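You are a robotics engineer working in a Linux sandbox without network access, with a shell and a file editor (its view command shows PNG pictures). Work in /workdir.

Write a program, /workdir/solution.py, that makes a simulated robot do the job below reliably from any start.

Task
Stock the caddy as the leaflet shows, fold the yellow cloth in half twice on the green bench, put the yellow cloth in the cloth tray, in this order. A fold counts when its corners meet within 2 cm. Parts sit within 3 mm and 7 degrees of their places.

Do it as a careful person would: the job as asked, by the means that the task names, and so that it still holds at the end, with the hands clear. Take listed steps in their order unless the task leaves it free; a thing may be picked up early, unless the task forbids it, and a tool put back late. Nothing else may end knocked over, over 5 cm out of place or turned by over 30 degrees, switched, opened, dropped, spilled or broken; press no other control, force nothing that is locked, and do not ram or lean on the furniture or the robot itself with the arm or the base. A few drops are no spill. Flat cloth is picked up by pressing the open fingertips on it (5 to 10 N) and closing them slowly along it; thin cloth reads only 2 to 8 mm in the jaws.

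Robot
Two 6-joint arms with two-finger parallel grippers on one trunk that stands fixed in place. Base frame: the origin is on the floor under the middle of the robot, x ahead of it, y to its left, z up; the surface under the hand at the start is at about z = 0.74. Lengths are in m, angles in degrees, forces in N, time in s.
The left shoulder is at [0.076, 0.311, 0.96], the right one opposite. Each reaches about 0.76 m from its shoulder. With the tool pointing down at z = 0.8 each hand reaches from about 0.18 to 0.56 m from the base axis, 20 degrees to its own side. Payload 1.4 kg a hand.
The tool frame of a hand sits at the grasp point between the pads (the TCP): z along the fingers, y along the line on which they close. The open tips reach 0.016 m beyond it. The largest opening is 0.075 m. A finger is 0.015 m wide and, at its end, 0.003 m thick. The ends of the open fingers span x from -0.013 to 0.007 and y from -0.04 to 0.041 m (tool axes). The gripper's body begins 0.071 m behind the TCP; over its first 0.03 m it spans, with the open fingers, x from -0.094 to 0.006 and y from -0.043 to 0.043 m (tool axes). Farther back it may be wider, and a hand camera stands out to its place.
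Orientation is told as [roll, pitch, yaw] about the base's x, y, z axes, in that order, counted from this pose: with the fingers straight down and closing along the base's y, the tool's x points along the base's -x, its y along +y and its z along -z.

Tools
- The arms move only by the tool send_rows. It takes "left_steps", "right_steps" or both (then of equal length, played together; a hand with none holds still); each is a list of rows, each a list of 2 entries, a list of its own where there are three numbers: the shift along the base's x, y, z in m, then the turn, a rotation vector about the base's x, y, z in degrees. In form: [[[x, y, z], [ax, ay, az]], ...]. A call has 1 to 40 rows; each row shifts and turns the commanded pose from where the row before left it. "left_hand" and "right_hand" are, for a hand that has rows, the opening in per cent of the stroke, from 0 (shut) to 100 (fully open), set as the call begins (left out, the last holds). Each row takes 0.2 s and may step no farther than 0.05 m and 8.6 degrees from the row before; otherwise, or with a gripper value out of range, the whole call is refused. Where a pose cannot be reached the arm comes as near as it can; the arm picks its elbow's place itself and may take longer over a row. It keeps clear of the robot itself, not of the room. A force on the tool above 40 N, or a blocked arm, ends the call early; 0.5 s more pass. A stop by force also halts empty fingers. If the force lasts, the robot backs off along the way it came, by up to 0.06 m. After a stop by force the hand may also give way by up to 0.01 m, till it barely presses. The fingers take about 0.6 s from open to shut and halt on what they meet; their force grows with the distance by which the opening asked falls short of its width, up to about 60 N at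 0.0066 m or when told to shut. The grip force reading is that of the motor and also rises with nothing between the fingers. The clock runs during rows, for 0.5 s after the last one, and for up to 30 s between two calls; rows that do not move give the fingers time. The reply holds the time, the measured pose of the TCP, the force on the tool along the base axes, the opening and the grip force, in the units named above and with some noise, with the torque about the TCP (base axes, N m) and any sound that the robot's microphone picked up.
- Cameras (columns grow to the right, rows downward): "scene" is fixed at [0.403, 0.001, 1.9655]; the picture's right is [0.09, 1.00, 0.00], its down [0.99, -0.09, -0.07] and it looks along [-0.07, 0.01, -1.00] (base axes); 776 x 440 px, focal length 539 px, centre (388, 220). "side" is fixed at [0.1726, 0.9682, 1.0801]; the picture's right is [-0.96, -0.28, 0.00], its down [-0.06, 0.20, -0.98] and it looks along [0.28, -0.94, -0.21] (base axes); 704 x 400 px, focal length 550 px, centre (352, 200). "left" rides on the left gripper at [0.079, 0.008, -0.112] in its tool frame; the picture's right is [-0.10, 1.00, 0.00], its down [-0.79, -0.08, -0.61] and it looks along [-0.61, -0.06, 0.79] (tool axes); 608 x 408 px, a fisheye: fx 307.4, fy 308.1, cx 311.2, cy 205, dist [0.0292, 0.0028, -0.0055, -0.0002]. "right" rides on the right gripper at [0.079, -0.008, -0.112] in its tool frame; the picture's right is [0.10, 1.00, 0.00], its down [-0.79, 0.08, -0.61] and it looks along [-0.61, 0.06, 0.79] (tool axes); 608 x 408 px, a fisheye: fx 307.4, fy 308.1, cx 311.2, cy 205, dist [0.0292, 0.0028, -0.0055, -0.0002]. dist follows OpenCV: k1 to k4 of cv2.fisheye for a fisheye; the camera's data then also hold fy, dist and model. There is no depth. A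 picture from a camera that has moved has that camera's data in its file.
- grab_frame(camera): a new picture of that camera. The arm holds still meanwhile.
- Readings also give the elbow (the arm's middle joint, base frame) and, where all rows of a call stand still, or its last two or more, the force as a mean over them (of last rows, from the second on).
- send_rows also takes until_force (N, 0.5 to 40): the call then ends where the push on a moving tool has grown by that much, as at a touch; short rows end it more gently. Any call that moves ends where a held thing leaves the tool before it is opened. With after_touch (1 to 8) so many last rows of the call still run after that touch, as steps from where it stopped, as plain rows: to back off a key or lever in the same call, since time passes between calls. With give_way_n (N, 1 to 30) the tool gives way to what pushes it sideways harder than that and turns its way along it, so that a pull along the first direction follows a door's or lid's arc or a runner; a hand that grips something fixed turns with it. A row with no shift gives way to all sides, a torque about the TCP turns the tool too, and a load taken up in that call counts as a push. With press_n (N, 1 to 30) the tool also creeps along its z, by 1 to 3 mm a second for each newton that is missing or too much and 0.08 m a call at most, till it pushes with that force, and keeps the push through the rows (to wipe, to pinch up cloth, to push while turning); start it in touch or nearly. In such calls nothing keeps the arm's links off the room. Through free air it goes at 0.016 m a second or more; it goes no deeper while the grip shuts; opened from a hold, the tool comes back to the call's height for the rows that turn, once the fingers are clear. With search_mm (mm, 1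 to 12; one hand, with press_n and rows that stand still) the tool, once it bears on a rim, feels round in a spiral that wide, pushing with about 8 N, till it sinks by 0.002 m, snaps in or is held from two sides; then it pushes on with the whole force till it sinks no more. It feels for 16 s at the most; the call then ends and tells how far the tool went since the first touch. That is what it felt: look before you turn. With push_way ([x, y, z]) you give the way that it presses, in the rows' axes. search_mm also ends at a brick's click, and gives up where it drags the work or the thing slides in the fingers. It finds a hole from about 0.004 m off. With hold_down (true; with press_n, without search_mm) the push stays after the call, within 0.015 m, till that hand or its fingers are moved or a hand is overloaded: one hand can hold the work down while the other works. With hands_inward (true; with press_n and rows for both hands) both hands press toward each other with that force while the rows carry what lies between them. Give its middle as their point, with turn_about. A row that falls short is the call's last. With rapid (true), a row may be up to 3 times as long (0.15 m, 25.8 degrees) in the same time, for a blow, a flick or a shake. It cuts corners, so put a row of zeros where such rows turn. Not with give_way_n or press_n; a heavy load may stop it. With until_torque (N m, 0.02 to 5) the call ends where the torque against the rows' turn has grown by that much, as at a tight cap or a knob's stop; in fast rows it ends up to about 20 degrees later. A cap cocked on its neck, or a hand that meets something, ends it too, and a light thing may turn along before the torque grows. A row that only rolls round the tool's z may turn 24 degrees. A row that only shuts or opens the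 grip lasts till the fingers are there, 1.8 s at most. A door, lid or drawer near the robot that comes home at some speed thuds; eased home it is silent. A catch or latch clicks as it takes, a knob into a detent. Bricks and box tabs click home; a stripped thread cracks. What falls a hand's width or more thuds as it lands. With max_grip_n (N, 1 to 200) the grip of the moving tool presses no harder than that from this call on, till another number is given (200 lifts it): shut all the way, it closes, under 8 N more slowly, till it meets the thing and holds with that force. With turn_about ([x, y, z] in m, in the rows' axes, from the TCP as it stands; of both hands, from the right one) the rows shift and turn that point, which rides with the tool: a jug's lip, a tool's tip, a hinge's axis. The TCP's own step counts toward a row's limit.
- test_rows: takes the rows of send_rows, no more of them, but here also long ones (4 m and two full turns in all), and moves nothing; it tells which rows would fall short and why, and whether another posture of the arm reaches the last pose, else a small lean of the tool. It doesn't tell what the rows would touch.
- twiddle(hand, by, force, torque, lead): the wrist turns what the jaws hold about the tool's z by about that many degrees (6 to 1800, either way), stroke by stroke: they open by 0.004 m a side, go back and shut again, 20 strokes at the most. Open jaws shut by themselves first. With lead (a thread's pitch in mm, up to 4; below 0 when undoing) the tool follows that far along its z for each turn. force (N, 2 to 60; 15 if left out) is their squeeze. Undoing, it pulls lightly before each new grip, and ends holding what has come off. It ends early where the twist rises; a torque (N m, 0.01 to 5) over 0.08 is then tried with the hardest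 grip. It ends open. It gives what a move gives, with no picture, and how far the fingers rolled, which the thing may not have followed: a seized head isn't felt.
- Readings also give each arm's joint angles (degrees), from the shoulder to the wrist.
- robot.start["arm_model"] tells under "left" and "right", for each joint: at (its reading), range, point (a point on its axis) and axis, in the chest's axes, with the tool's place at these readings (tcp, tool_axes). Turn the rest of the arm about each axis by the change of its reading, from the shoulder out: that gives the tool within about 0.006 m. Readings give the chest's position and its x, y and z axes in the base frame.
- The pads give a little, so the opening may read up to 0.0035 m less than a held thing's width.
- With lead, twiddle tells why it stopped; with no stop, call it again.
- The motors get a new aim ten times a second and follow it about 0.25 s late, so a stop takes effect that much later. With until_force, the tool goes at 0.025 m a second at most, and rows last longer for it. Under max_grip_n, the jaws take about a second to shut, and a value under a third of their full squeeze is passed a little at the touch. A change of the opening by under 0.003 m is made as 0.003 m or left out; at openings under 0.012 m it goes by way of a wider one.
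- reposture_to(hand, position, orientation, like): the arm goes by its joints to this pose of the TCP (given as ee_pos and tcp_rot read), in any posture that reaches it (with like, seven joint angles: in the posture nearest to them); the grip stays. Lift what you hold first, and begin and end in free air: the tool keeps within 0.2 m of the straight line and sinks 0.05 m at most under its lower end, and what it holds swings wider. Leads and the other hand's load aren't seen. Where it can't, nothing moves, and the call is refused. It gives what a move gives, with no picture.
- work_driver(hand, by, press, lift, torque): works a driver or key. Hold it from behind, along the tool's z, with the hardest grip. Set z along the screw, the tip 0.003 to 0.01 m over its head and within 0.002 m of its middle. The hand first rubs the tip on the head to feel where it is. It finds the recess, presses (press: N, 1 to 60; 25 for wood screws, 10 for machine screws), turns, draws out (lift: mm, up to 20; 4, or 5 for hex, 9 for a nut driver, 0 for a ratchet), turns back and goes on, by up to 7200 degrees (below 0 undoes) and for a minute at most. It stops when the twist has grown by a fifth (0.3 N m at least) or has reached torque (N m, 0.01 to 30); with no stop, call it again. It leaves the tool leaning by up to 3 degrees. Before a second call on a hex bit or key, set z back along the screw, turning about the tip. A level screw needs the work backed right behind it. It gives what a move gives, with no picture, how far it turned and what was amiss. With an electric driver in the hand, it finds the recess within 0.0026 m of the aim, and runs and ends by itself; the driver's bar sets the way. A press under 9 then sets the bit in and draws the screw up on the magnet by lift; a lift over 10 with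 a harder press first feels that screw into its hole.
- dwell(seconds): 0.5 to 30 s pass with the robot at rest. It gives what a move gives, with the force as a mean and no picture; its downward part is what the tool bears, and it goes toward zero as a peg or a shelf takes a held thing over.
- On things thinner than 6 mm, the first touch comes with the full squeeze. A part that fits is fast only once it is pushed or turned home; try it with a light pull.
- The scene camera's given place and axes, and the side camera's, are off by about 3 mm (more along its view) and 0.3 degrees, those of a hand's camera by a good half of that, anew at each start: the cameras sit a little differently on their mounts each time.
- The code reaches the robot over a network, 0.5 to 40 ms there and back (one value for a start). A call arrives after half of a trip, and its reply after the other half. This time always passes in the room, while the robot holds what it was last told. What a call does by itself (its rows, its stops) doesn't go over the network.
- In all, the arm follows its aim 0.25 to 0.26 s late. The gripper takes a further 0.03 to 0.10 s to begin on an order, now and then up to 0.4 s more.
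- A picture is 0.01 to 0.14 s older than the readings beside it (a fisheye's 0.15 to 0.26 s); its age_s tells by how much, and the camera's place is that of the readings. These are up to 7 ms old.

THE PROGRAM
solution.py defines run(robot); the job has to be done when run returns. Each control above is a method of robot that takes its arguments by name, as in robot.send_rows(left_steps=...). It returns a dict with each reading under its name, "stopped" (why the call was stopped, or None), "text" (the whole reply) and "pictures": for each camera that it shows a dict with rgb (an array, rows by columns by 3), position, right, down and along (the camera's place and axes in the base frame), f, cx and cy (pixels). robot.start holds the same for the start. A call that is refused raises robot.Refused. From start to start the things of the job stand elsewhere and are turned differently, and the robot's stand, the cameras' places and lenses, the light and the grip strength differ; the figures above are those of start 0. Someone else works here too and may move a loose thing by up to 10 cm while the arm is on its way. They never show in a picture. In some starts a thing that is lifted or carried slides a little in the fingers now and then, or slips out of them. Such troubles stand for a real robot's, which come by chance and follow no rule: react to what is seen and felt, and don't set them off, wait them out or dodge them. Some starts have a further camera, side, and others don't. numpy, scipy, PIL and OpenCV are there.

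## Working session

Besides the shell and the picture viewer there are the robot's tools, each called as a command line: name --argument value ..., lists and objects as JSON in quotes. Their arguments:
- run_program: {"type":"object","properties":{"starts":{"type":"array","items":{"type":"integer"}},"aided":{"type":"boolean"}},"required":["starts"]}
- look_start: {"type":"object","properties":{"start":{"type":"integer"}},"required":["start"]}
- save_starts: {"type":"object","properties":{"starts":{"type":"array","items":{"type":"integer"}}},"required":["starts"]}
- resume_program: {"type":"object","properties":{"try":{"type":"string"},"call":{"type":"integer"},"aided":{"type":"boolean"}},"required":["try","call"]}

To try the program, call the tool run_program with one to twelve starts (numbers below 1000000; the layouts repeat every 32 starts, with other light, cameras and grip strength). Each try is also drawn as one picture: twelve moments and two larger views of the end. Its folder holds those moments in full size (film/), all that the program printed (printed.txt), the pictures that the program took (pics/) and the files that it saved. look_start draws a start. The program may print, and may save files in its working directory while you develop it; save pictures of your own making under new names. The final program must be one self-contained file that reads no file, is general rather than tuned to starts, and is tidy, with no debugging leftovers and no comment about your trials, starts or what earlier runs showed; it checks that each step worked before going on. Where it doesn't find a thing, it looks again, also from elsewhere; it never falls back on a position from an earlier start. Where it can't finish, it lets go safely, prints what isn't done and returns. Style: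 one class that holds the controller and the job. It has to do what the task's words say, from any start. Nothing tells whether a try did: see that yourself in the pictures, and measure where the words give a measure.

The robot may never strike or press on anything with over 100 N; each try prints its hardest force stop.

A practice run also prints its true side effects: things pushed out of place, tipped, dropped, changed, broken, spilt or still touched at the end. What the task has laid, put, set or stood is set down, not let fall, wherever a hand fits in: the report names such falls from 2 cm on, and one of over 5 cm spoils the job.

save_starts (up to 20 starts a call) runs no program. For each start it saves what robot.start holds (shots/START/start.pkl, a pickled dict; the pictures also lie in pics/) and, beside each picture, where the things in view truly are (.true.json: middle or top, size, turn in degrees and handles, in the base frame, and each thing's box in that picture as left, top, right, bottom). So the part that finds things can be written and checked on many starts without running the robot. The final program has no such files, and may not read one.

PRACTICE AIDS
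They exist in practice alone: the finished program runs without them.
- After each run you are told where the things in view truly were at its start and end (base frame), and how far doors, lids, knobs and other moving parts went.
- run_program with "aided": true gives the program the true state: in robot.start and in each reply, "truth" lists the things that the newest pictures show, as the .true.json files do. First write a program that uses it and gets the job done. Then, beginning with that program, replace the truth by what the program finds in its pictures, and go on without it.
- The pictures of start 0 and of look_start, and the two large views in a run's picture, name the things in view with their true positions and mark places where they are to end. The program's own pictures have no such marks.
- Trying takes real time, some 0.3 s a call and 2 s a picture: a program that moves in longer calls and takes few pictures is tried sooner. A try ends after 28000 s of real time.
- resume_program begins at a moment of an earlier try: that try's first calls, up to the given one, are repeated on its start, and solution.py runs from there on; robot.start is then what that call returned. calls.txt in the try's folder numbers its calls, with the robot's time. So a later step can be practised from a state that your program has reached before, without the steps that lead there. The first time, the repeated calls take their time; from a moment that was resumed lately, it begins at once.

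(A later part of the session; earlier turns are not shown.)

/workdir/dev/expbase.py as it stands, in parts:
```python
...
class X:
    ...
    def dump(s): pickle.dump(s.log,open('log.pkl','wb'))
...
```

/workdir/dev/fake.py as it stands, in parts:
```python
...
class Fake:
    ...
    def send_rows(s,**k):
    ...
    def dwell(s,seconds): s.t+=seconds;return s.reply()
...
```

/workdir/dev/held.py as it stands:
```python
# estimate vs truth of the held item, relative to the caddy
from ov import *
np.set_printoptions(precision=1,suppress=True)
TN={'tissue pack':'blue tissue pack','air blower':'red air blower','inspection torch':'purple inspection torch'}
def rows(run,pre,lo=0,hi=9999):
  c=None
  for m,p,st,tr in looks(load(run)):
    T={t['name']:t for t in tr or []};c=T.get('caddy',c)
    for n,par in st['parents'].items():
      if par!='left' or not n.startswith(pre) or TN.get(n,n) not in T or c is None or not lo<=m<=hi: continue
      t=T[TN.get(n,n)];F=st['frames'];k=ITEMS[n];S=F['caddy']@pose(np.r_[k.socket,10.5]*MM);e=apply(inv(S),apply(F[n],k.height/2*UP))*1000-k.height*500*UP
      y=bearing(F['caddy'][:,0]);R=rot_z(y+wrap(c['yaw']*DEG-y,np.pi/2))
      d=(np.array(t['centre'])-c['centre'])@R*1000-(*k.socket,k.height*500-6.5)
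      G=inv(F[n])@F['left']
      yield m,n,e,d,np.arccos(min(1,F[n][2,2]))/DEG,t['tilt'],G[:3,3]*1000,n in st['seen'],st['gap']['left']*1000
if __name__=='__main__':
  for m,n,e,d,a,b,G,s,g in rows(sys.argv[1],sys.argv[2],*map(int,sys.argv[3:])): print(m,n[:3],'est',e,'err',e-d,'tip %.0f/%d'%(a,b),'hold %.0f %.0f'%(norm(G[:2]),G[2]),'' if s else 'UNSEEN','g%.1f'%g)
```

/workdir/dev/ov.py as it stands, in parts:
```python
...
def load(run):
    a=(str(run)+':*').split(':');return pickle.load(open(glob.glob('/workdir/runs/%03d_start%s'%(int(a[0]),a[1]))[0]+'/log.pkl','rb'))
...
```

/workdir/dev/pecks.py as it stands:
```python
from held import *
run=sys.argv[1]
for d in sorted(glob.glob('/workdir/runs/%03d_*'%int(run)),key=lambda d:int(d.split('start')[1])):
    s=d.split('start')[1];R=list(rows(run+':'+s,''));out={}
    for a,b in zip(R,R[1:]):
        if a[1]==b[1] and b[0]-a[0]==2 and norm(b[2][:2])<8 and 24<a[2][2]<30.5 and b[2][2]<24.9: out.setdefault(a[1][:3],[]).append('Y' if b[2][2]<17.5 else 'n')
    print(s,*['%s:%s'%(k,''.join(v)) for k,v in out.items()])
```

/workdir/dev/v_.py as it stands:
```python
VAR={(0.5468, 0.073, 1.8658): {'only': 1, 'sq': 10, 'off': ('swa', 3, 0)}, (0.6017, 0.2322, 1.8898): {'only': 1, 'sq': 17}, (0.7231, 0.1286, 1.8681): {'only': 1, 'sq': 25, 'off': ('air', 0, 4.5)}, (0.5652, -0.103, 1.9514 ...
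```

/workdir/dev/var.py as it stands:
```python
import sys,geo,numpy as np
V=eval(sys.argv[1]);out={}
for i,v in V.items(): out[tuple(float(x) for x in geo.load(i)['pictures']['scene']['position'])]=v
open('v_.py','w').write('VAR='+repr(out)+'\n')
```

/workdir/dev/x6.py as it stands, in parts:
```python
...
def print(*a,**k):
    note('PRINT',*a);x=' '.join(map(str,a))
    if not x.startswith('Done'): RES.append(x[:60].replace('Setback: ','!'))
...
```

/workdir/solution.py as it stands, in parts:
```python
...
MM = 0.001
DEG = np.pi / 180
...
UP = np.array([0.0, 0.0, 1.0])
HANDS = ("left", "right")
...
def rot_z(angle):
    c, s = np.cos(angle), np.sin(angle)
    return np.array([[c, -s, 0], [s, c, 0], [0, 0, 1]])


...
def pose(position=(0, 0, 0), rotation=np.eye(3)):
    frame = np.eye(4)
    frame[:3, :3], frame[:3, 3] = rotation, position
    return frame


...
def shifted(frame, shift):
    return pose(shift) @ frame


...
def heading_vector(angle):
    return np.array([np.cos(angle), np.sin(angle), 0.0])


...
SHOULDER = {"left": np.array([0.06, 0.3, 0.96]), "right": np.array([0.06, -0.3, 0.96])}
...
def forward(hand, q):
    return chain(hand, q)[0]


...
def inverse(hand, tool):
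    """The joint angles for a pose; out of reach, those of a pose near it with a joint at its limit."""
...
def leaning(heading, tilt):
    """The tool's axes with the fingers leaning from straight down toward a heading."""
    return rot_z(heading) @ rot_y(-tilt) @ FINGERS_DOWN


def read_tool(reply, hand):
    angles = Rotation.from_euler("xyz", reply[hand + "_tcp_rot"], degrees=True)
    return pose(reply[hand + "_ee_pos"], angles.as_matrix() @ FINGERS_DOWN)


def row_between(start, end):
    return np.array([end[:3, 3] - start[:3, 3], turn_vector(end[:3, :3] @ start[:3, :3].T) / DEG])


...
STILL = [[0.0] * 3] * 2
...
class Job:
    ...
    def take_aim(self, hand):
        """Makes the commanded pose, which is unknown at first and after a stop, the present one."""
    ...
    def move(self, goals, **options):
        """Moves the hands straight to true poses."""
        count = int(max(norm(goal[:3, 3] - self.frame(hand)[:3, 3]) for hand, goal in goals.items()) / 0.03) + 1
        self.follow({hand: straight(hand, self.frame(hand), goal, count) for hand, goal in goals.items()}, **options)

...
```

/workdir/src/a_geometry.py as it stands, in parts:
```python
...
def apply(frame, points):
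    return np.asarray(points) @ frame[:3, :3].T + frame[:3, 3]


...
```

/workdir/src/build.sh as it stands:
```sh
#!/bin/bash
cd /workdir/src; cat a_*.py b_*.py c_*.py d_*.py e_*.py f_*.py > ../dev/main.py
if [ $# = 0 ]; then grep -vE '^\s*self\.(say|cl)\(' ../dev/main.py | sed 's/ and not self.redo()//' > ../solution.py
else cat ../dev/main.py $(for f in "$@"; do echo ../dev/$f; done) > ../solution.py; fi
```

```bash
cd /workdir/dev; cat > x7.py <<'E'
VAR={}
def experiment(j):
    k=min(VAR,key=lambda k:norm(j.scene_pose[:3,3]-k),default=None);V=VAR[k]
    for h in HANDS: j.take_aim(h)
    reach,tilt=V['reach'],V['tilt']
    hd={'left':0.0,'right':15*DEG if reach<.45 else 5*DEG};zz={'left':.93,'right':.84}
    G={h:pose(np.r_[(SHOULDER[h]+reach*heading_vector(hd[h]))[:2],zz[h]],leaning(hd[h],tilt*DEG)) for h in HANDS}
    j.move({h:shifted(G[h],.06*UP) for h in HANDS});j.move({h:shifted(G[h],.02*UP) for h in HANDS},pace=.015)
    OUT=[]
    def rec(tag,r): OUT.append((tag,r['time'],{h:(j.arms[h].aim.copy(),read_tool(r,h),r[h+'_joint angles'],r[h+'_ft_force']) for h in HANDS}))
    def go(tag,aims,n=1,still=0):
        rows={}
        for h in HANDS: rows[h+'_steps']=[(row_between(j.arms[h].aim,aims[h])/n).tolist()]*n+[STILL]*still;j.arms[h].aim=aims[h]
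        rec(tag,j.robot.send_rows(**rows))
    def sh(tag,d,n=1,still=0): go(tag,{h:shifted(j.arms[h].aim,rot_z(hd[h])@d*MM) for h in HANDS},n,still)
    def jt(tag,i,a): go(tag,{h:forward(h,inverse(h,j.arms[h].aim)+a*DEG*(np.arange(6)==i)) for h in HANDS})
    def dw(tag,n):
        for _ in range(n): rec(tag,j.robot.dwell(seconds=.5))
    dw('w0',2);sh('down',(0,0,-20),3);dw('w1',6);sh('up',(0,0,25),3);dw('w2',6);sh('down',(0,0,-25),3);dw('w3',3)
    for _ in range(5): sh('cu',(0,0,25),3);sh('cd',(0,0,-25),3)
    for _ in range(4): sh('su',(0,0,25),3);sh('sd',(0,0,-25),10)
    for tag,d in(('y',(0,.7,0)),('x',(.7,0,0)),('z',(0,0,1.5))):
        for s,n in((1,10),(-1,16),(1,6)):
            for _ in range(n): sh(tag,s*np.array(d))
    for i in(3,4):
        for s,n in((1,10),(-1,14),(1,4)):
            for _ in range(n): jt('j%d'%i,i,s*.15)
    pickle.dump(OUT,open('sysid.pkl','wb'))
E
python var.py "{0:dict(reach=.35,tilt=10),1:dict(reach=.5,tilt=20),2:dict(reach=.58,tilt=36),3:dict(reach=.35,tilt=10),4:dict(reach=.5,tilt=20),5:dict(reach=.58,tilt=36)}"; cat v_.py | cut -c1-300; cd ../src; ./build.sh dbg.py x7.py v_.py; python -c "import ast;ast.parse(open('/workdir/solution.py').read())"
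```

```text
VAR={(0.403, 0.001, 1.9655): {'reach': 0.35, 'tilt': 10}, (0.5748, 0.1528, 1.9475): {'reach': 0.5, 'tilt': 20}, (0.5468, 0.073, 1.8658): {'reach': 0.58, 'tilt': 36}, (0.1656, -0.1057, 1.8593): {'reach': 0.35, 'tilt': 10}, (0.7737, -0.0677, 1.8642): {'reach': 0.5, 'tilt': 20}, (0.6017, 0.2322, 1.8898
```

run_program --starts '[0,1,2,3,4,5]' --aided true

```text
start 0: the program ran to its end; ended at 164 s after 194 calls; force stops 0; side effects: none; picture: runs/040_start0/film.png
truly, at the start (base frame, m): caddy middle [0.508, 0.238, 0.757], turned 108.0 degrees; blue tissue pack middle [0.32, 0.267, 0.775], turned -176.0 degrees; red air blower middle [0.333, 0.189, 0.797], turned 102.0 degrees; dropper bottle middle [0.339, 0.366, 0.787], turned -124.0 degrees; purple inspection torch middle [0.305, 0.123, 0.775], turned 41.0 degrees; swab tube middle [0.27, 0.195, 0.779], turned -106.0 degrees; finger cot jar middle [0.382, 0.081, 0.77], turned 83.0 degrees; yellow cloth middle [0.419, -0.131, 0.742], its own corners [[0.257, 0.002, 0.741], [0.287, -0.293, 0.741], [0.579, -0.248, 0.741], [0.553, 0.018, 0.741]], 95% lying open; green bench top [0.58, -0.1, 0.74], turned 90.0 degrees; cloth tray top [0.423, -0.43, 0.744], turned 53.0 degrees
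truly, at the end (base frame, m): caddy middle [0.508, 0.238, 0.757], turned 108.0 degrees; blue tissue pack middle [0.32, 0.267, 0.775], turned -176.0 degrees; red air blower middle [0.333, 0.189, 0.797], turned 102.0 degrees; dropper bottle middle [0.339, 0.366, 0.787], turned -124.0 degrees; purple inspection torch middle [0.305, 0.123, 0.775], turned 41.0 degrees; swab tube middle [0.27, 0.195, 0.779], turned -106.0 degrees; finger cot jar middle [0.382, 0.081, 0.77], turned 83.0 degrees; yellow cloth middle [0.419, -0.131, 0.742], its own corners [[0.257, 0.002, 0.741], [0.287, -0.293, 0.741], [0.579, -0.248, 0.741], [0.553, 0.018, 0.741]], 95% lying open; green bench top [0.58, -0.1, 0.74], turned 90.0 degrees; cloth tray top [0.423, -0.43, 0.744], turned 53.0 degrees; cloth tray middle [0.423, -0.43, 0.751], turned -127.0 degrees; caddy leaflet middle [0.743, 0.067, 0.873], turned -96.0 degrees

start 1: the program ran to its end; ended at 163 s after 194 calls; force stops 0; side effects: none; picture: runs/040_start1/film.png
truly, at the start (base frame, m): caddy middle [0.55, 0.396, 0.757], turned 105.0 degrees; blue tissue pack middle [0.383, 0.228, 0.775], turned 70.0 degrees; red air blower middle [0.351, 0.383, 0.797], turned -12.0 degrees; dropper bottle middle [0.46, 0.213, 0.787], turned -88.0 degrees; purple inspection torch middle [0.347, 0.325, 0.775], turned -138.0 degrees; swab tube middle [0.38, 0.578, 0.779], turned -74.0 degrees; finger cot jar middle [0.376, 0.459, 0.77], turned -136.0 degrees; yellow cloth middle [0.481, 0.053, 0.742], its own corners [[0.337, 0.204, 0.741], [0.331, -0.092, 0.741], [0.626, -0.083, 0.741], [0.632, 0.184, 0.741]], 95% lying open; green bench top [0.63, 0.05, 0.74], turned 90.0 degrees; cloth tray top [0.546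, -0.315, 0.744], turned 95.0 degrees
truly, at the end (base frame, m): caddy middle [0.55, 0.396, 0.757], turned 105.0 degrees; blue tissue pack middle [0.383, 0.228, 0.775], turned 70.0 degrees; red air blower middle [0.351, 0.383, 0.797], turned -12.0 degrees; dropper bottle middle [0.46, 0.213, 0.787], turned -88.0 degrees; purple inspection torch middle [0.347, 0.325, 0.775], turned -138.0 degrees; swab tube middle [0.38, 0.578, 0.779], turned -74.0 degrees; finger cot jar middle [0.376, 0.459, 0.77], turned -136.0 degrees; yellow cloth middle [0.481, 0.053, 0.742], its own corners [[0.337, 0.204, 0.741], [0.331, -0.092, 0.741], [0.626, -0.083, 0.741], [0.632, 0.184, 0.741]], 95% lying open; green bench top [0.63, 0.05, 0.74], turned 90.0 degrees; cloth tray top [0.546, -0.315, 0.744], turned 95.0 degrees; cloth tray middle [0.546, -0.315, 0.751], turned -85.0 degrees; caddy leaflet middle [0.823, 0.29, 0.873], turned -106.0 degrees

start 2: the program ran to its end; ended at 165 s after 194 calls; force stops 0; side effects: none; picture: runs/040_start2/film.png
truly, at the start (base frame, m): caddy middle [0.548, 0.305, 0.757], turned -89.0 degrees; blue tissue pack middle [0.617, 0.46, 0.775], turned 7.0 degrees; red air blower middle [0.368, 0.268, 0.797], turned -15.0 degrees; dropper bottle middle [0.439, 0.423, 0.787], turned 166.0 degrees; purple inspection torch middle [0.349, 0.333, 0.775], turned 126.0 degrees; swab tube middle [0.441, 0.327, 0.779], turned 150.0 degrees; finger cot jar middle [0.318, 0.428, 0.77], turned 28.0 degrees; yellow cloth middle [0.444, 0.034, 0.742], its own corners [[0.302, 0.188, 0.741], [0.291, -0.108, 0.741], [0.587, -0.103, 0.741], [0.597, 0.163, 0.741]], 94% lying open; green bench top [0.63, 0.05, 0.74], turned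 90.0 degrees; cloth tray top [0.417, -0.247, 0.744], turned 113.0 degrees; cloth tray middle [0.417, -0.247, 0.751], turned -67.0 degrees
truly, at the end (base frame, m): caddy middle [0.548, 0.305, 0.757], turned -89.0 degrees; blue tissue pack middle [0.617, 0.46, 0.775], turned 7.0 degrees; red air blower middle [0.368, 0.268, 0.797], turned -15.0 degrees; dropper bottle middle [0.439, 0.423, 0.787], turned 166.0 degrees; purple inspection torch middle [0.349, 0.333, 0.775], turned 126.0 degrees; swab tube middle [0.441, 0.327, 0.779], turned 150.0 degrees; finger cot jar middle [0.318, 0.428, 0.77], turned 28.0 degrees; yellow cloth middle [0.444, 0.034, 0.742], its own corners [[0.302, 0.188, 0.741], [0.291, -0.108, 0.741], [0.587, -0.103, 0.741], [0.597, 0.163, 0.741]], 94% lying open; green bench top [0.63, 0.05, 0.74], turned 90.0 degrees; cloth tray top [0.417, -0.247, 0.744], turned 113.0 degrees; caddy leaflet middle [0.739, 0.12, 0.873], turned -86.0 degrees; cloth tray middle [0.417, -0.247, 0.751], turned -67.0 degrees

start 3: the program ran to its end; ended at 160 s after 194 calls; force stops 0; side effects: none; picture: runs/040_start3/film.png
truly, at the start (base frame, m): caddy middle [0.551, 0.327, 0.757], turned 92.0 degrees; blue tissue pack middle [0.369, 0.578, 0.775], turned -3.0 degrees; red air blower middle [0.496, 0.544, 0.797], turned -48.0 degrees; dropper bottle middle [0.377, 0.332, 0.787], turned 12.0 degrees; purple inspection torch middle [0.445, 0.308, 0.775], turned 104.0 degrees; swab tube middle [0.417, 0.39, 0.779], turned 87.0 degrees; finger cot jar middle [0.325, 0.434, 0.77], turned 38.0 degrees; yellow cloth middle [0.471, 0.031, 0.742], its own corners [[0.326, 0.181, 0.741], [0.321, -0.115, 0.741], [0.617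, -0.104, 0.741], [0.622, 0.163, 0.741]], 95% lying open; green bench top [0.68, 0.05, 0.74], turned 90.0 degrees; cloth tray top [0.537, -0.242, 0.744], turned 102.0 degrees; cloth tray middle [0.537, -0.242, 0.751], turned -78.0 degrees
truly, at the end (base frame, m): caddy middle [0.551, 0.327, 0.757], turned 92.0 degrees; blue tissue pack middle [0.369, 0.578, 0.775], turned -3.0 degrees; red air blower middle [0.496, 0.544, 0.797], turned -48.0 degrees; dropper bottle middle [0.377, 0.332, 0.787], turned 12.0 degrees; purple inspection torch middle [0.445, 0.308, 0.775], turned 104.0 degrees; swab tube middle [0.417, 0.39, 0.779], turned 87.0 degrees; finger cot jar middle [0.325, 0.434, 0.77], turned 38.0 degrees; yellow cloth middle [0.471, 0.031, 0.742], its own corners [[0.326, 0.181, 0.741], [0.321, -0.115, 0.741], [0.617, -0.104, 0.741], [0.622, 0.163, 0.741]], 95% lying open; green bench top [0.68, 0.05, 0.74], turned 90.0 degrees; cloth tray top [0.537, -0.242, 0.744], turned 102.0 degrees; cloth tray middle [0.537, -0.242, 0.751], turned -78.0 degrees

start 4: the program ran to its end; ended at 167 s after 194 calls; force stops 0; side effects: none; picture: runs/040_start4/film.png
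truly, at the start (base frame, m): caddy middle [0.514, 0.438, 0.757], turned -3.0 degrees; blue tissue pack middle [0.454, 0.251, 0.775], turned -17.0 degrees; red air blower middle [0.327, 0.332, 0.797], turned 31.0 degrees; dropper bottle middle [0.518, 0.169, 0.787], turned -161.0 degrees; purple inspection torch middle [0.428, 0.158, 0.775], turned 25.0 degrees; swab tube middle [0.255, 0.394, 0.779], turned -43.0 degrees; finger cot jar middle [0.316, 0.225, 0.77], turned -89.0 degrees; yellow cloth middle [0.423, -0.01, 0.742], its own corners [[0.243, 0.095, 0.741], [0.319, -0.191, 0.741], [0.6, -0.101, 0.741], [0.533, 0.156, 0.741]], 95% lying open; green bench top [0.58, 0.0, 0.74], turned 90.0 degrees; cloth tray top [0.521, -0.318, 0.744], turned 107.0 degrees; cloth tray middle [0.521, -0.318, 0.751], turned -73.0 degrees
truly, at the end (base frame, m): caddy middle [0.514, 0.438, 0.757], turned -3.0 degrees; blue tissue pack middle [0.454, 0.251, 0.775], turned -17.0 degrees; red air blower middle [0.327, 0.332, 0.797], turned 31.0 degrees; dropper bottle middle [0.518, 0.169, 0.787], turned -161.0 degrees; purple inspection torch middle [0.428, 0.158, 0.775], turned 25.0 degrees; swab tube middle [0.255, 0.394, 0.779], turned -43.0 degrees; finger cot jar middle [0.316, 0.225, 0.77], turned -89.0 degrees; yellow cloth middle [0.423, -0.01, 0.742], its own corners [[0.243, 0.095, 0.741], [0.319, -0.191, 0.741], [0.6, -0.101, 0.741], [0.533, 0.156, 0.741]], 95% lying open; green bench top [0.58, 0.0, 0.74], turned 90.0 degrees; cloth tray top [0.521, -0.318, 0.744], turned 107.0 degrees; cloth tray middle [0.521, -0.318, 0.751], turned -73.0 degrees; caddy leaflet middle [0.799, 0.137, 0.873], turned -76.0 degrees

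start 5: the program ran to its end; ended at 164 s after 194 calls; force stops 0; side effects: none; picture: runs/040_start5/film.png
truly, at the start (base frame, m): caddy middle [0.607, 0.167, 0.757], turned 38.0 degrees; blue tissue pack middle [0.38, 0.29, 0.775], turned 171.0 degrees; red air blower middle [0.424, 0.122, 0.797], turned -13.0 degrees; dropper bottle middle [0.349, 0.055, 0.787], turned -2.0 degrees; purple inspection torch middle [0.395, 0.201, 0.775], turned 65.0 degrees; swab tube middle [0.53, 0.014, 0.779], turned -175.0 degrees; finger cot jar middle [0.417, 0.363, 0.77], turned 143.0 degrees; yellow cloth middle [0.563, -0.16, 0.742], its own corners [[0.416, -0.012, 0.741], [0.416, -0.307, 0.741], [0.711, -0.292, 0.741], [0.712, -0.026, 0.741]], 94% lying open; green bench top [0.68, -0.15, 0.74], turned 90.0 degrees; cloth tray top [0.562, -0.51, 0.744], turned 111.0 degrees
truly, at the end (base frame, m): caddy middle [0.607, 0.167, 0.757], turned 38.0 degrees; blue tissue pack middle [0.38, 0.29, 0.775], turned 171.0 degrees; red air blower middle [0.424, 0.122, 0.797], turned -13.0 degrees; dropper bottle middle [0.349, 0.055, 0.787], turned -2.0 degrees; purple inspection torch middle [0.395, 0.201, 0.775], turned 65.0 degrees; swab tube middle [0.53, 0.014, 0.779], turned -175.0 degrees; finger cot jar middle [0.417, 0.363, 0.77], turned 143.0 degrees; yellow cloth middle [0.563, -0.16, 0.742], its own corners [[0.416, -0.012, 0.741], [0.416, -0.307, 0.741], [0.711, -0.292, 0.741], [0.712, -0.026, 0.741]], 94% lying open; green bench top [0.68, -0.15, 0.74], turned 90.0 degrees; cloth tray top [0.562, -0.51, 0.744], turned 111.0 degrees; cloth tray middle [0.562, -0.51, 0.751], turned -69.0 degrees; caddy leaflet middle [0.923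, 0.007, 0.873], turned -94.0 degrees
```

```bash
cd /workdir/dev; cat > si.py <<'E'
from jd import *
def raw(r): return np.array([-r[0],r[1],r[3]-90,r[4],r[5]-90,-r[6]])
def get(s,h,run=40):
    O=pickle.load(open('/workdir/runs/%03d_start%d/sysid.pkl'%(run,s),'rb'));out=[]
    for tag,t,d in O:
        aim,tool,r,F=d[h];qa=inverse(h,aim)/DEG;q=inverse(h,tool)/DEG
        e=(apply(tool,(0,0,.055))-apply(aim,(0,0,.055)))@rot_z(qa[0]*DEG)*1000
        out.append((tag,t,qa,q,e,np.array(F)))
    return out
if __name__=='__main__':
    for tag,t,qa,q,e,F in get(int(sys.argv[1]),sys.argv[2]):
        if tag[:2] in sys.argv[3].split(','): print(tag,'%.1f'%t,'lag',qa-q,'e',e.round(1))
E
python si.py 1 left w0,do,w1,up,w2,w3,cd,sd;echo; python si.py 2 left w0,do,w1,up,w2,w3,cd,sd
```

```text
w0 7.9 lag [-0.16 -2.58  1.85 -1.41  0.03 -0.17] e [ -2.3   1.4 -14.1]
w0 8.9 lag [-0.16 -2.58  1.85 -1.41  0.03 -0.17] e [ -2.3   1.4 -14.1]
down 10.0 lag [-0.18 -1.52  0.94 -0.87  0.04 -0.19] e [-2.2  1.6 -9.1]
w1 11.0 lag [-0.18 -1.49  0.87 -0.84  0.04 -0.19] e [-2.3  1.6 -9.1]
w1 12.0 lag [-0.18 -1.49  0.9  -0.86  0.04 -0.19] e [-2.3  1.6 -9. ]
w1 13.0 lag [-0.18 -1.49  0.9  -0.86  0.04 -0.19] e [-2.3  1.6 -9. ]
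w1 14.0 lag [-0.17 -1.49  0.9  -0.86  0.03 -0.18] e [-2.3  1.5 -9. ]
w1 15.0 lag [-0.17 -1.46  0.87 -0.86  0.03 -0.18] e [-2.4  1.5 -8.9]
w1 16.0 lag [-0.17 -1.46  0.87 -0.86  0.03 -0.18] e [-2.4  1.5 -8.9]
up 17.1 lag [-0.14  0.95 -1.36  1.15  0.01 -0.16] e [1.1 1.3 2.3]
w2 18.1 lag [-0.14  0.95 -1.36  1.15  0.01 -0.16] e [1.1 1.3 2.3]
w2 19.1 lag [-0.14  0.91 -1.29  1.12  0.01 -0.16] e [1.2 1.3 2.3]
w2 20.2 lag [-0.13  0.91 -1.28  1.12  0.01 -0.15] e [1.2 1.2 2.3]
w2 21.2 lag [-0.13  0.91 -1.28  1.12  0.01 -0.15] e [1.2 1.2 2.3]
w2 22.2 lag [-0.13  0.91 -1.28  1.12  0.01 -0.15] e [1.2 1.2 2.3]
w2 23.2 lag [-0.13  0.91 -1.28  1.12  0.01 -0.15] e [1.2 1.2 2.3]
down 24.3 lag [-0.12 -0.59 -0.61 -0.05  0.01 -0.13] e [-4.   1.1 -8.5]
w3 25.3 lag [-0.12 -0.7  -0.45 -0.2   0.02 -0.13] e [-4.1  1.1 -8.7]
w3 26.3 lag [-0.12 -0.7  -0.45 -0.2   0.02 -0.13] e [-4.1  1.1 -8.7]
w3 27.3 lag [-0.11 -0.66 -0.51 -0.17  0.01 -0.12] e [-4.2  1.  -8.7]
cd 29.5 lag [-0.13 -1.02  0.22 -0.55  0.02 -0.14] e [-3.2  1.2 -8.2]
cd 31.9 lag [-0.06 -0.88 -0.07 -0.4   0.03 -0.17] e [-3.6  0.6 -8.4]
cd 34.2 lag [-0.07 -0.82  0.36 -0.49  0.03 -0.19] e [-2.   0.7 -5.7]
cd 36.6 lag [-0.05 -1.57  0.78 -0.86  0.03 -0.16] e [ -3.    0.5 -10.3]
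cd 39.0 lag [-0.09 -1.46  0.9  -0.79  0.01 -0.11] e [-1.9  0.9 -8.6]
sd 42.6 lag [-0.08 -0.83 -0.3  -0.22  0.   -0.1 ] e [-3.7  0.8 -9. ]
sd 46.3 lag [-0.08 -1.27  0.46 -0.63  0.   -0.1 ] e [-2.9  0.8 -9.3]
sd 49.9 lag [-0.09 -1.52  0.94 -0.77  0.01 -0.11] e [-1.7  0.9 -8.9]
sd 53.5 lag [-0.08 -1.22  0.28 -0.41  0.   -0.1 ] e [-2.5  0.8 -9.5]

w0 7.8 lag [-0.2  -1.13  0.61 -0.53  0.18 -0.36] e [-1.2  1.8 -8.8]
w0 8.8 lag [-0.2  -1.09  0.56 -0.53  0.18 -0.36] e [-1.3  1.8 -8.7]
down 9.9 lag [-0.21 -1.    0.25 -0.5   0.18 -0.37] e [-2.6  1.9 -9.8]
w1 11.0 lag [-0.2  -1.    0.22 -0.48  0.18 -0.36] e [-2.6  1.8 -9.9]
w1 12.0 lag [-0.2  -0.96  0.15 -0.45  0.18 -0.36] e [-2.7  1.8 -9.9]
w1 13.0 lag [-0.2  -0.96  0.15 -0.45  0.18 -0.36] e [-2.7  1.8 -9.9]
w1 14.1 lag [-0.2  -0.96  0.18 -0.47  0.18 -0.36] e [-2.7  1.8 -9.8]
w1 15.1 lag [-0.19 -0.96  0.18 -0.47  0.17 -0.35] e [-2.7  1.7 -9.8]
w1 16.1 lag [-0.19 -0.93  0.11 -0.44  0.17 -0.35] e [-2.8  1.7 -9.8]
up 17.2 lag [-0.17  0.46 -1.26  1.05  0.15 -0.34] e [ 0.5  1.5 -1.2]
w2 18.2 lag [-0.17  0.44 -1.18  0.99  0.15 -0.34] e [ 0.5  1.5 -1. ]
w2 19.3 lag [-0.16  0.39 -1.06  0.92  0.14 -0.33] e [ 0.6  1.4 -0.9]
w2 20.3 lag [-0.16  0.39 -1.06  0.92  0.14 -0.33] e [ 0.6  1.4 -0.9]
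w2 21.3 lag [-0.16  0.38 -1.02  0.89  0.14 -0.33] e [ 0.6  1.4 -0.8]
w2 22.4 lag [-0.16  0.38 -1.02  0.89  0.14 -0.33] e [ 0.6  1.4 -0.8]
w2 23.4 lag [-0.16  0.32 -0.89  0.82  0.14 -0.33] e [ 0.7  1.4 -0.7]
down 24.5 lag [-0.13 -0.8   0.26 -0.51  0.13 -0.3 ] e [-2.3  1.1 -7.7]
w3 25.5 lag [-0.17 -0.94  0.51 -0.72  0.16 -0.33] e [-2.4  1.5 -8. ]
w3 26.6 lag [-0.15 -0.91  0.47 -0.72  0.15 -0.31] e [-2.5  1.3 -7.9]
w3 27.6 lag [-0.15 -0.91  0.47 -0.72  0.15 -0.31] e [-2.5  1.3 -7.9]
cd 29.8 lag [-0.16 -0.71 -0.02 -0.32  0.15 -0.32] e [-2.5  1.4 -8.2]
cd 32.1 lag [-0.15 -0.83  0.98 -1.    0.14 -0.31] e [-1.5  1.3 -4.3]
cd 34.4 lag [-0.21 -0.84  0.61 -0.72  0.18 -0.37] e [-1.8  1.9 -6.3]
cd 36.7 lag [-0.09 -0.82  0.48 -0.71  0.17 -0.35] e [-2.3  0.6 -6.9]
cd 39.1 lag [-0.07 -1.    0.97 -0.92  0.16 -0.33] e [-1.4  0.4 -6. ]
sd 42.8 lag [-0.08 -0.9   0.39 -0.64  0.11 -0.26] e [-2.5  0.7 -8.2]
sd 46.5 lag [-0.09 -0.97  0.69 -0.67  0.17 -0.35] e [-1.4  0.6 -7. ]
sd 50.2 lag [-0.05 -0.8   0.29 -0.54  0.15 -0.32] e [-2.3  0.2 -7.6]
sd 53.9 lag [-0.11 -0.7   0.38 -0.53  0.12 -0.29] e [-1.7  1.  -5.9]
```

```bash
cd /workdir/dev; for s in 0 1 2; do python si.py $s right do,up,cd,sd,cu| cut -c1-100; echo; done; python si.py 4 right w0,do,w1,up,w2,w3 | cut -c1-100
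```

```text
down 8.7 lag [-0.14  0.61  0.25 -0.2   0.37 -0.14] e [ 2.6 -0.5  4.5]
up 15.9 lag [-0.11 -1.   -0.56  0.4   0.38 -0.12] e [-4.6 -0.7 -8.1]
down 23.2 lag [-0.03  0.66  0.47 -0.48  0.35 -0.03] e [ 3.  -1.2  5.7]
cu 27.4 lag [-0.03 -0.74 -0.7   0.39  0.37 -0.04] e [-5.  -1.2 -7.1]
cd 28.6 lag [-0.08  0.43  0.53 -0.41  0.36 -0.09] e [ 3.1 -0.8  4.6]
cu 29.7 lag [-0.11 -0.93 -0.6   0.38  0.37 -0.01] e [-4.8 -0.7 -7.9]
cd 30.8 lag [-0.12  0.37  0.64 -0.47  0.35 -0.03] e [ 3.4 -0.6  4.7]
cu 31.9 lag [-0.01 -0.9  -0.63  0.37  0.37 -0.02] e [-5.  -1.3 -7.8]
cd 33.1 lag [ 0.02  0.56  0.57 -0.48  0.34  0.02] e [ 3.4 -1.5  5.5]
cu 34.2 lag [ 0.01 -0.89 -0.71  0.45  0.36  0.01] e [-5.1 -1.5 -8.1]
cd 35.4 lag [-0.04  0.35  0.81 -0.61  0.35 -0.04] e [ 3.8 -1.1  5.2]
cu 36.5 lag [-0.08 -1.04 -0.37  0.26  0.38 -0.08] e [-4.2 -0.9 -7.6]
cd 37.6 lag [-0.01  0.45  0.6  -0.5   0.35 -0.02] e [ 3.2 -1.2  5. ]
sd 41.4 lag [ 0.04  0.47  0.63 -0.55  0.34  0.03] e [ 3.2 -1.6  5.2]
sd 45.1 lag [ 0.    0.43  0.56 -0.34  0.35 -0.01] e [ 3.6 -1.3  4.7]
sd 48.7 lag [ 0.01  0.35  0.73 -0.53  0.35 -0.  ] e [ 3.6 -1.4  4.9]
sd 52.4 lag [-0.04  0.63  0.44 -0.42  0.35 -0.05] e [ 3.  -1.1  5.4]

down 10.0 lag [ 0.03  0.79  0.45 -0.39  0.41  0.3 ] e [ 3.2 -2.1  8.8]
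up 17.1 lag [ 0.04 -0.6  -1.04  0.79  0.34  0.21] e [-3.8 -1.8 -9.9]
down 24.3 lag [ 0.04  0.76  0.39 -0.3   0.34  0.21] e [ 3.2 -1.8  8.3]
cu 28.4 lag [ 0.07 -0.61 -1.14  0.6   0.33  0.25] e [ -5.4  -2.1 -10.7]
cd 29.5 lag [ 0.23  0.73 -0.03 -0.15  0.34  0.2 ] e [ 1.3 -3.5  6. ]
cu 30.6 lag [ 0.02 -0.62 -1.43  0.8   0.34  0.2 ] e [ -6.2  -1.7 -12.1]
cd 31.9 lag [ 0.02  0.75 -0.3   0.    0.34  0.2 ] e [ 0.5 -1.7  4.9]
cu 33.0 lag [ 0.13 -0.68 -0.85  0.59  0.34  0.21] e [-4.  -2.7 -9.8]
cd 34.2 lag [ 0.05  0.71  0.77 -0.52  0.33  0.22] e [ 4.2 -1.9  9.7]
cu 35.5 lag [-0.03 -0.63 -0.83  0.6   0.36  0.15] e [-3.6 -1.2 -9.2]
cd 36.6 lag [ 0.02  0.71  0.43 -0.38  0.34  0.2 ] e [ 2.9 -1.7  8. ]
cu 37.7 lag [ 0.03 -0.69 -0.61  0.55  0.34  0.2 ] e [-2.7 -1.7 -8.7]
cd 39.0 lag [ 0.05  0.76  0.4  -0.32  0.33  0.22] e [ 3.2 -1.9  8.4]
sd 42.6 lag [ 0.03  0.59  0.77 -0.62  0.34  0.2 ] e [ 3.5 -1.7  8.6]
sd 46.3 lag [ 0.11  0.76  0.36 -0.27  0.35  0.18] e [ 3.2 -2.4  8.2]
sd 49.9 lag [-0.01  0.68  0.49 -0.43  0.35  0.17] e [ 3.  -1.4  8.1]
sd 53.5 lag [ 0.01  0.67  0.28 -0.3   0.35  0.18] e [ 2.3 -1.5  7. ]

down 9.9 lag [ 0.28  0.66  0.98 -0.8  -0.03  0.06] e [ 3.9 -2.9 11.5]
up 17.2 lag [ 0.22 -0.73 -0.78  0.76  0.01  0.01] e [ -2.7  -2.4 -10.9]
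down 24.5 lag [ 0.19  0.64  0.74 -0.53 -0.04  0.06] e [ 3.7 -2.  10.3]
cu 28.7 lag [ 0.14 -0.74 -0.94  0.84  0.    0.03] e [ -3.3  -1.5 -12. ]
cd 29.8 lag [ 0.11  0.67  0.26 -0.18  0.01  0.  ] e [ 2.7 -1.3  8.2]
cu 31.0 lag [ 0.13 -0.71 -1.11  0.77  0.01  0.02] e [ -4.5  -1.4 -12.9]
cd 32.1 lag [ 0.12  0.72  0.54 -0.42  0.01  0.01] e [ 3.3 -1.3 10.1]
cu 33.2 lag [ 0.18 -0.76 -0.48  0.5   0.03 -0.02] e [-2.4 -2.  -9.9]
cd 34.4 lag [ 0.09  0.68  0.79 -0.62  0.02 -0.02] e [ 3.7 -1.  10.8]
cu 35.6 lag [ 0.08 -0.7  -0.95  0.5   0.04 -0.02] e [ -4.8  -1.  -12.3]
cd 36.7 lag [ 0.09  0.63  0.26 -0.44  0.02 -0.02] e [ 1.3 -1.1  7.2]
cu 38.0 lag [ 0.09 -0.7  -1.28  0.83  0.03 -0.01] e [ -5.2  -1.1 -13.7]
cd 39.1 lag [ 0.12  0.67  0.62 -0.54  0.01  0.01] e [ 3.  -1.3  9.7]
sd 42.8 lag [ 0.04  0.73  0.7  -0.67  0.05 -0.06] e [ 3.  -0.6 10.5]
sd 46.5 lag [ 0.08  0.76  0.02 -0.23  0.03 -0.03] e [ 1.3 -0.9  7.4]
sd 50.2 lag [ 0.08  0.71  0.64 -0.6  -0.03  0.06] e [ 3.  -0.8 10.1]
sd 53.9 lag [ 0.05  0.72  0.5  -0.37 -0.01  0.03] e [ 3.3 -0.6  9.9]

w0 7.4 lag [ 0.29  0.8   0.38 -0.33  0.3  -0.2 ] e [ 2.7 -3.7  8.6]
w0 8.5 lag [ 0.28  0.82  0.32 -0.29  0.31 -0.22] e [ 2.6 -3.6  8.5]
down 9.6 lag [ 0.16  0.95  0.1  -0.2   0.32 -0.23] e [ 2.5 -2.5  8.5]
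w1 10.6 lag [ 0.15  0.96  0.03 -0.14  0.32 -0.24] e [ 2.4 -2.4  8.3]
w1 11.7 lag [ 0.15  0.87  0.18 -0.3   0.32 -0.24] e [ 2.2 -2.4  8.2]
w1 12.7 lag [ 0.14  0.89  0.12 -0.26  0.32 -0.26] e [ 2.2 -2.3  8.1]
w1 13.7 lag [ 0.14  0.88  0.11 -0.25  0.32 -0.26] e [ 2.2 -2.3  8. ]
w1 14.7 lag [ 0.15  0.87  0.16 -0.28  0.32 -0.24] e [ 2.2 -2.4  8.1]
w1 15.8 lag [ 0.15  0.86  0.15 -0.26  0.32 -0.24] e [ 2.2 -2.4  8. ]
up 16.9 lag [ 0.12 -0.49 -0.66  0.5   0.34 -0.27] e [-2.7 -2.2 -7.2]
w2 17.9 lag [ 0.12 -0.52 -0.61  0.48  0.34 -0.27] e [-2.6 -2.2 -7.2]
w2 19.0 lag [ 0.11 -0.51 -0.59  0.46  0.34 -0.28] e [-2.6 -2.1 -7.1]
w2 20.0 lag [ 0.11 -0.53 -0.53  0.42  0.31 -0.18] e [-2.5 -2.  -7. ]
w2 21.0 lag [ 0.11 -0.45 -0.68  0.57  0.31 -0.18] e [-2.3 -2.1 -6.9]
w2 22.0 lag [ 0.1  -0.45 -0.66  0.55  0.31 -0.19] e [-2.3 -2.  -6.8]
w2 23.1 lag [ 0.1  -0.47 -0.61  0.53  0.31 -0.19] e [-2.2 -2.  -6.8]
down 24.2 lag [ 0.11  0.89  0.22 -0.26  0.3  -0.19] e [ 2.8 -2.   8.6]
w3 25.2 lag [ 0.1   0.91  0.18 -0.25  0.3  -0.2 ] e [ 2.7 -1.9  8.6]
w3 26.3 lag [ 0.09  0.82  0.31 -0.39  0.3  -0.2 ] e [ 2.5 -1.9  8.4]
w3 27.3 lag [ 0.09  0.82  0.3  -0.37  0.3  -0.2 ] e [ 2.5 -1.9  8.3]
```

```bash
cd /workdir/dev; cat > si2.py <<'E'
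from si import *
np.set_printoptions(precision=1)
for s in map(int,sys.argv[1:]):
    R=get(s,'right');q0=R[0][2]
    for tag,ax in(('y',1),('x',0),('z',2),('j3',0),('j4',1)):
        i0=[i for i,r in enumerate(R) if r[0]==tag];Rz=rot_z(R[i0[0]-1][2][0]*DEG)
        p=lambda q:apply(forward('right',q*DEG),(0,0,.055))@Rz*1000
        P0=p(R[i0[0]-1][3]);X=np.array([p(R[i][3])-P0 for i in i0])
        print(s,tag,'main',*['%.1f'%v for v in X[:,ax]]);
        if tag in('z',): print('     x   ',*['%.1f'%v for v in X[:,0]]);print('     y   ',*['%.1f'%v for v in X[:,1]])
        if tag in('x','j3'): print('     z   ',*['%.1f'%v for v in X[:,2]])
E
python si2.py 1 2 4
```

```text
1 y main 0.1 0.5 0.7 1.1 1.5 1.7 2.7 2.9 4.3 5.1 5.0 5.0 4.7 4.7 4.3 2.8 3.6 2.4 2.3 2.4 2.0 1.4 0.8 -0.0 -0.1 -0.9 -0.7 -0.6 -0.1 0.0 1.1 0.4
1 x main 0.0 0.8 1.1 1.4 3.2 4.3 4.4 5.2 6.1 6.6 6.6 6.5 6.5 6.4 3.3 3.0 2.4 -1.9 -2.0 -2.2 -4.3 -4.4 -5.8 -5.8 -6.9 -7.5 -7.6 -7.6 -7.5 -7.4 -7.4 -5.1
     z    0.0 -0.7 -0.9 -0.9 -0.4 -0.5 -0.4 -0.2 -0.1 -1.0 -0.7 -0.9 -1.0 -0.9 -4.0 -4.2 -4.4 -8.2 -8.4 -9.2 -11.2 -11.3 -12.5 -12.5 -12.9 -12.6 -13.0 -12.9 -12.9 -12.8 -12.8 -11.1
1 z main 2.3 4.1 4.3 4.7 4.3 4.4 4.9 7.3 7.7 8.1 9.2 9.0 9.0 8.8 9.0 9.3 7.1 7.1 5.9 5.5 5.7 5.3 4.4 3.6 2.5 2.6 2.6 2.7 2.7 2.8 2.8 2.8
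     x    2.1 2.7 2.1 2.1 1.0 0.1 -0.5 0.5 -0.1 -0.5 0.7 0.6 0.6 0.9 1.4 3.1 2.0 2.5 2.6 3.3 4.1 4.7 4.4 4.8 5.2 5.5 5.5 5.5 5.5 5.4 5.0 4.8
     y    -0.1 0.3 -1.0 0.2 -0.2 -0.2 0.3 -0.2 0.2 0.0 0.3 0.2 0.2 -0.1 0.9 0.2 0.4 0.2 0.4 1.1 0.5 0.4 1.2 0.8 -0.5 0.3 0.3 0.3 0.3 0.3 0.3 0.4
1 j3 main -0.4 -2.9 -3.0 -3.1 -6.3 -6.3 -7.5 -7.6 -7.7 -9.3 -9.1 -8.9 -8.9 -7.0 -6.9 -6.7 -5.9 -6.0 -2.6 -2.5 -2.5 -2.4 -1.7 2.1 2.0 1.4 0.6 0.3
     z    0.0 0.0 -0.2 -0.2 -0.5 -0.4 -0.5 -0.5 -0.5 -1.1 -1.1 -1.1 -1.1 0.4 0.3 0.3 0.8 0.5 1.2 1.3 1.3 1.3 1.4 2.3 2.5 1.9 1.1 0.6
1 j4 main 1.4 3.0 1.5 1.9 3.0 2.7 5.0 5.1 5.3 5.9 5.8 5.9 5.9 3.6 4.8 4.1 4.1 3.5 3.5 3.6 3.2 0.6 0.4 0.7 0.7 2.2 1.4 1.7
2 y main 0.3 0.3 1.0 1.4 1.5 3.3 4.0 4.6 5.3 6.4 6.3 6.0 6.0 6.0 5.4 5.0 4.8 3.8 3.4 3.4 3.0 2.9 2.1 2.0 0.7 -0.4 -0.3 -0.1 0.1 0.6 0.6 1.1
2 x main -0.2 -0.3 0.0 0.8 1.5 3.8 4.4 4.6 6.9 6.9 6.9 6.9 6.9 4.8 4.7 1.7 1.5 -1.9 -2.2 -3.9 -5.2 -5.2 -6.4 -7.9 -8.3 -9.2 -9.2 -9.2 -9.1 -9.0 -8.6 -4.9
     z    -0.9 -0.5 -1.6 -2.0 -2.1 -1.1 -1.3 -1.2 -0.9 -0.9 -0.7 -0.8 -0.7 -3.3 -3.6 -6.9 -7.3 -12.1 -11.7 -15.0 -16.3 -16.2 -17.4 -16.5 -17.4 -17.4 -17.5 -17.6 -17.4 -17.3 -16.9 -13.2
2 z main 1.8 2.6 2.7 4.0 4.0 3.3 3.2 3.6 6.1 8.1 8.2 8.3 8.3 8.3 8.2 8.9 8.8 8.9 9.5 9.8 8.9 6.9 6.5 6.5 6.4 4.9 4.8 5.1 5.2 5.0 4.8 4.9
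     x    1.3 1.0 0.3 0.8 0.3 -0.5 -1.1 -2.0 -1.1 -0.2 -0.1 -0.1 0.2 0.2 0.9 1.9 2.5 2.6 4.3 5.2 5.0 4.7 4.7 4.9 5.7 5.5 5.3 5.2 5.2 4.8 4.6 4.2
     y    -0.2 0.4 0.4 -0.7 -0.1 0.2 -0.3 0.3 0.2 -0.0 -0.1 -0.0 0.5 0.9 0.4 -0.5 -0.6 -0.1 0.1 -0.1 0.0 -1.2 -0.3 -0.1 0.2 -0.3 -0.1 -0.1 -0.4 0.1 0.1 -0.2
2 j3 main -2.2 -2.0 -2.0 -4.4 -4.4 -4.3 -7.2 -7.0 -7.1 -9.7 -8.5 -8.6 -8.6 -8.6 -6.5 -4.7 -4.7 -3.9 -3.9 -3.5 -3.6 -0.3 -0.4 0.2 0.5 0.4 0.4 0.3
     z    -1.2 -0.9 -1.1 -2.5 -2.4 -2.5 -3.8 -3.3 -3.5 -4.7 -3.8 -4.0 -3.9 -3.8 -2.2 -0.8 -0.9 0.0 -0.1 0.3 0.2 1.4 1.3 2.0 1.6 1.6 1.7 1.6
2 j4 main 0.0 0.7 1.0 1.6 1.6 2.0 2.8 2.9 3.0 4.0 4.0 4.0 3.7 2.9 2.8 2.8 2.8 1.8 1.6 1.2 1.2 0.6 0.7 -0.0 0.1 0.5 0.3 0.5
4 y main 0.8 0.8 1.5 1.6 2.5 2.8 3.0 4.7 5.2 6.5 6.4 6.0 6.1 5.8 5.1 4.7 4.4 4.3 3.5 3.3 2.2 2.2 0.8 0.7 -0.8 -2.1 -1.9 -1.1 -0.9 -0.6 -0.5 0.1
4 x main -0.1 -0.3 -0.2 1.5 1.5 3.9 4.0 5.0 5.9 6.9 7.0 7.0 6.9 4.9 2.8 2.7 0.5 -0.9 -2.0 -4.1 -4.8 -5.9 -6.5 -7.3 -7.3 -8.6 -8.6 -8.6 -8.2 -8.0 -7.0 -3.9
     z    -0.1 -0.9 -0.8 -1.2 -1.1 -1.0 -0.9 -2.0 -1.7 -1.6 -1.2 -1.5 -1.5 -3.2 -4.7 -4.8 -7.5 -9.1 -9.4 -12.5 -12.3 -13.3 -13.7 -13.1 -13.1 -13.4 -13.4 -13.5 -13.2 -13.1 -12.2 -9.9
4 z main 0.2 2.3 2.2 3.8 4.8 5.4 5.7 5.9 7.1 8.3 8.3 8.3 8.4 8.5 8.9 9.0 6.8 6.8 6.2 5.7 4.8 2.8 2.7 2.7 2.1 1.9 2.1 2.1 2.2 2.3 2.1 2.2
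     x    -0.2 0.6 -0.0 0.2 0.1 -0.2 -0.9 -1.8 -1.4 -1.3 -1.2 -1.1 -0.7 -0.2 1.1 1.5 1.2 1.3 2.5 3.2 2.8 2.2 2.2 3.6 3.9 5.1 5.1 5.1 4.9 4.4 3.3 2.6
     y    0.5 0.8 0.6 0.8 -0.2 -0.2 0.8 0.7 0.8 0.9 0.7 0.7 0.8 0.5 0.4 0.5 0.9 0.8 0.5 0.6 1.1 0.5 0.7 -0.2 0.3 1.0 1.0 1.0 0.9 0.9 1.1 0.6
4 j3 main 0.0 -2.9 -2.9 -2.9 -5.1 -5.1 -5.1 -7.5 -7.5 -7.5 -7.5 -7.4 -6.9 -6.7 -4.6 -4.6 -4.5 -2.0 -2.0 -1.9 0.2 0.1 0.1 2.3 2.3 2.2 -0.5 -0.5
     z    0.0 -0.2 -0.2 -0.3 0.2 0.3 0.3 0.2 0.4 0.4 0.4 0.4 0.5 1.0 1.5 1.4 1.4 1.9 1.8 1.8 2.8 2.7 2.5 3.0 2.9 3.0 1.2 1.4
4 j4 main 0.2 0.8 0.7 0.7 1.4 1.9 3.4 3.1 4.3 4.3 4.3 4.1 4.1 3.8 4.0 4.1 4.0 2.3 2.9 2.2 1.7 1.0 0.9 0.7 0.7 1.0 1.2 1.2
```

```bash
cd /workdir/dev; grep -n -A42 'def insert' d_caddy_38.txt | cut -c1-170; grep -h "TEXT" ../runs/0{0,1,3}*/log.txt | grep -iE "search|felt|spiral|sank|sink" | cut -c1-260 | head -20; for r in 38 13; do python pecks.py $r; done
```

```text
206:    def insert(self, name):
207-        """Puts the held item into its socket, or on the bench if that cannot be done with this hold."""
208-        def offset():
209-            if "caddy" not in self.check_hold(name) and "caddy" not in self.check_hold(name):
210-                raise RuntimeError("the caddy has been moved")
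211-            return apply(inv(self.socket(name)), self.frame(name)[:3, 3])
212-
213-        def lower(height, pace):
214-            self.move({"left": shifted(self.socket(name) @ spin, height * UP) @ self.held(name)}, pace=pace)
215-            return offset()
216-
217-        def feel_for_socket():
218-            self.note_reply(self.robot.send_rows(left_steps=[STILL], press_n=8, search_mm=5, push_way=[0, 0, -1]))
219-            self.take_aim("left")
220-            return offset()
221-
222-        depth, inside = (RIM - FLOOR) * MM, (RIM - FLOOR - 5) * MM
223-        strain, spin = self.best_placing(name, self.socket(name), self.held(name), self.obstacles())
224-        self.things[name].tries += 1
225-        if strain == np.inf or self.things[name].tries > 3:
226-            return self.set_down(name)
227-        self.travel({"left": shifted(self.socket(name) @ spin, (depth + 0.03) * UP) @ self.held(name)})
228-        self.check_hold(name)
229-        if not self.confirm("left", "caddy"):
230-            return
231-        for attempt in range(5):
232-            if norm(lower(depth + 0.005, 0.012)[:2]) < 4.5 * MM:
233-                if lower(depth - 0.009, 0.006)[2] < inside or attempt % 2 and feel_for_socket()[2] < inside:
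234-                    break
235-            lower(depth + 0.015, 0.012)
236-        else:
237-            raise RuntimeError(f"the {name} does not enter its socket")
238-        if not any(lower(-push, 0.008)[2] < 2.5 * MM for push in (0.002, 0.005, 0.008)):
239-            raise RuntimeError(f"the {name} does not reach the bottom of its socket")
240-        self.let_go(name, "caddy", self.socket(name) @ spin)
241-        if name not in self.look("left"):
242-            self.trace(name)
243-
244-    def stocked(self, name):
245-        return name in self.children("caddy")
246-
247-    def trace(self, name):
248-        """Finds out where an item that has left the fingers is: in its socket, or somewhere on the bench."""
    TEXT send_rows stopped in row 1 (left hand): it sank and bears again, or is held from two sides; the commanded pose is now the measured one ['the left tool went since the first touch: [0.0019, -0.0003, -0.0228]', 'stopped in row 1 (left hand): it sank and 
    TEXT send_rows stopped in row 1 (left hand): it sank and bears again, or is held from two sides; the commanded pose is now the measured one ['the left tool went since the first touch: [0.0023, -0.0026, -0.0235]', 'stopped in row 1 (left hand): it sank and 
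    TEXT send_rows stopped in row 1 (left hand): it sank and bears again, or is held from two sides; the commanded pose is now the measured one ['the left tool went since the first touch: [0.009, 0.0062, -0.0112]', 'stopped in row 1 (left hand): it sank and be
    TEXT send_rows stopped in row 1 (left hand): it sank and bears again, or is held from two sides; the commanded pose is now the measured one ['the left tool went since the first touch: [-0.0002, 0.0022, -0.0224]', 'stopped in row 1 (left hand): it sank and 
    TEXT send_rows stopped in row 1 (left hand): it sank and bears again, or is held from two sides; the commanded pose is now the measured one ['the left tool went since the first touch: [0.0058, -0.0012, -0.0072]', 'stopped in row 1 (left hand): it sank and 
2 tis:Y air:n fin:Y ins:Y swa:YYY
3 tis:Y air:nn dro:Y fin:nnY swa:Y
5 dro:Y air:Y fin:Y
7 air:Y tis:nY ins:Y swa:Y fin:Y
8 tis:nnnnnnn dro:Y air:nn fin:Y swa:Y ins:Y
10 tis:nY dro:Y fin:nY swa:Y ins:n
13 tis:n dro:Y air:Y swa:Y ins:Y
17 tis:Y dro:Y air:Y ins:Y
19 air:nnnnnn dro:Y fin:Y swa:nnY
27 air:n dro:Y tis:n ins:Y swa:Y fin:Y
29 tis:nnYYnn dro:nY air:Y fin:Y swa:Y ins:Y
31 air:Y tis:nY dro:Y ins:Y fin:Y swa:Y
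1 air:Y dro:Y tis:Y ins:nY swa:Y fin:nn
2
5 tis:Y dro:Y air:Y fin:nY
8 tis:nnnnnnnnnnnnnnnnnnnnnnnnnnnnnnnnnnnnnnnnnnnn
10 tis:nnnnnnY air:Y fin:Y
17
19 tis:Y dro:n fin:Y
23 tis:Y dro:Y air:nnnnnnY fin:Y swa:Y
24 air:Y dro:nY tis:Y ins:nY swa:Y
27 air:n tis:Y ins:Y swa:Y fin:Y
28 tis:nnnnnnY dro:Y air:Y ins:nnnY
31 air:Y tis:nnnnnnnnnnnnnnnnnnnnnnnnnnnnnnnnnnnnnnnnnnnnnngrep: ../runs/00*/log.txt: No such file or directory
```

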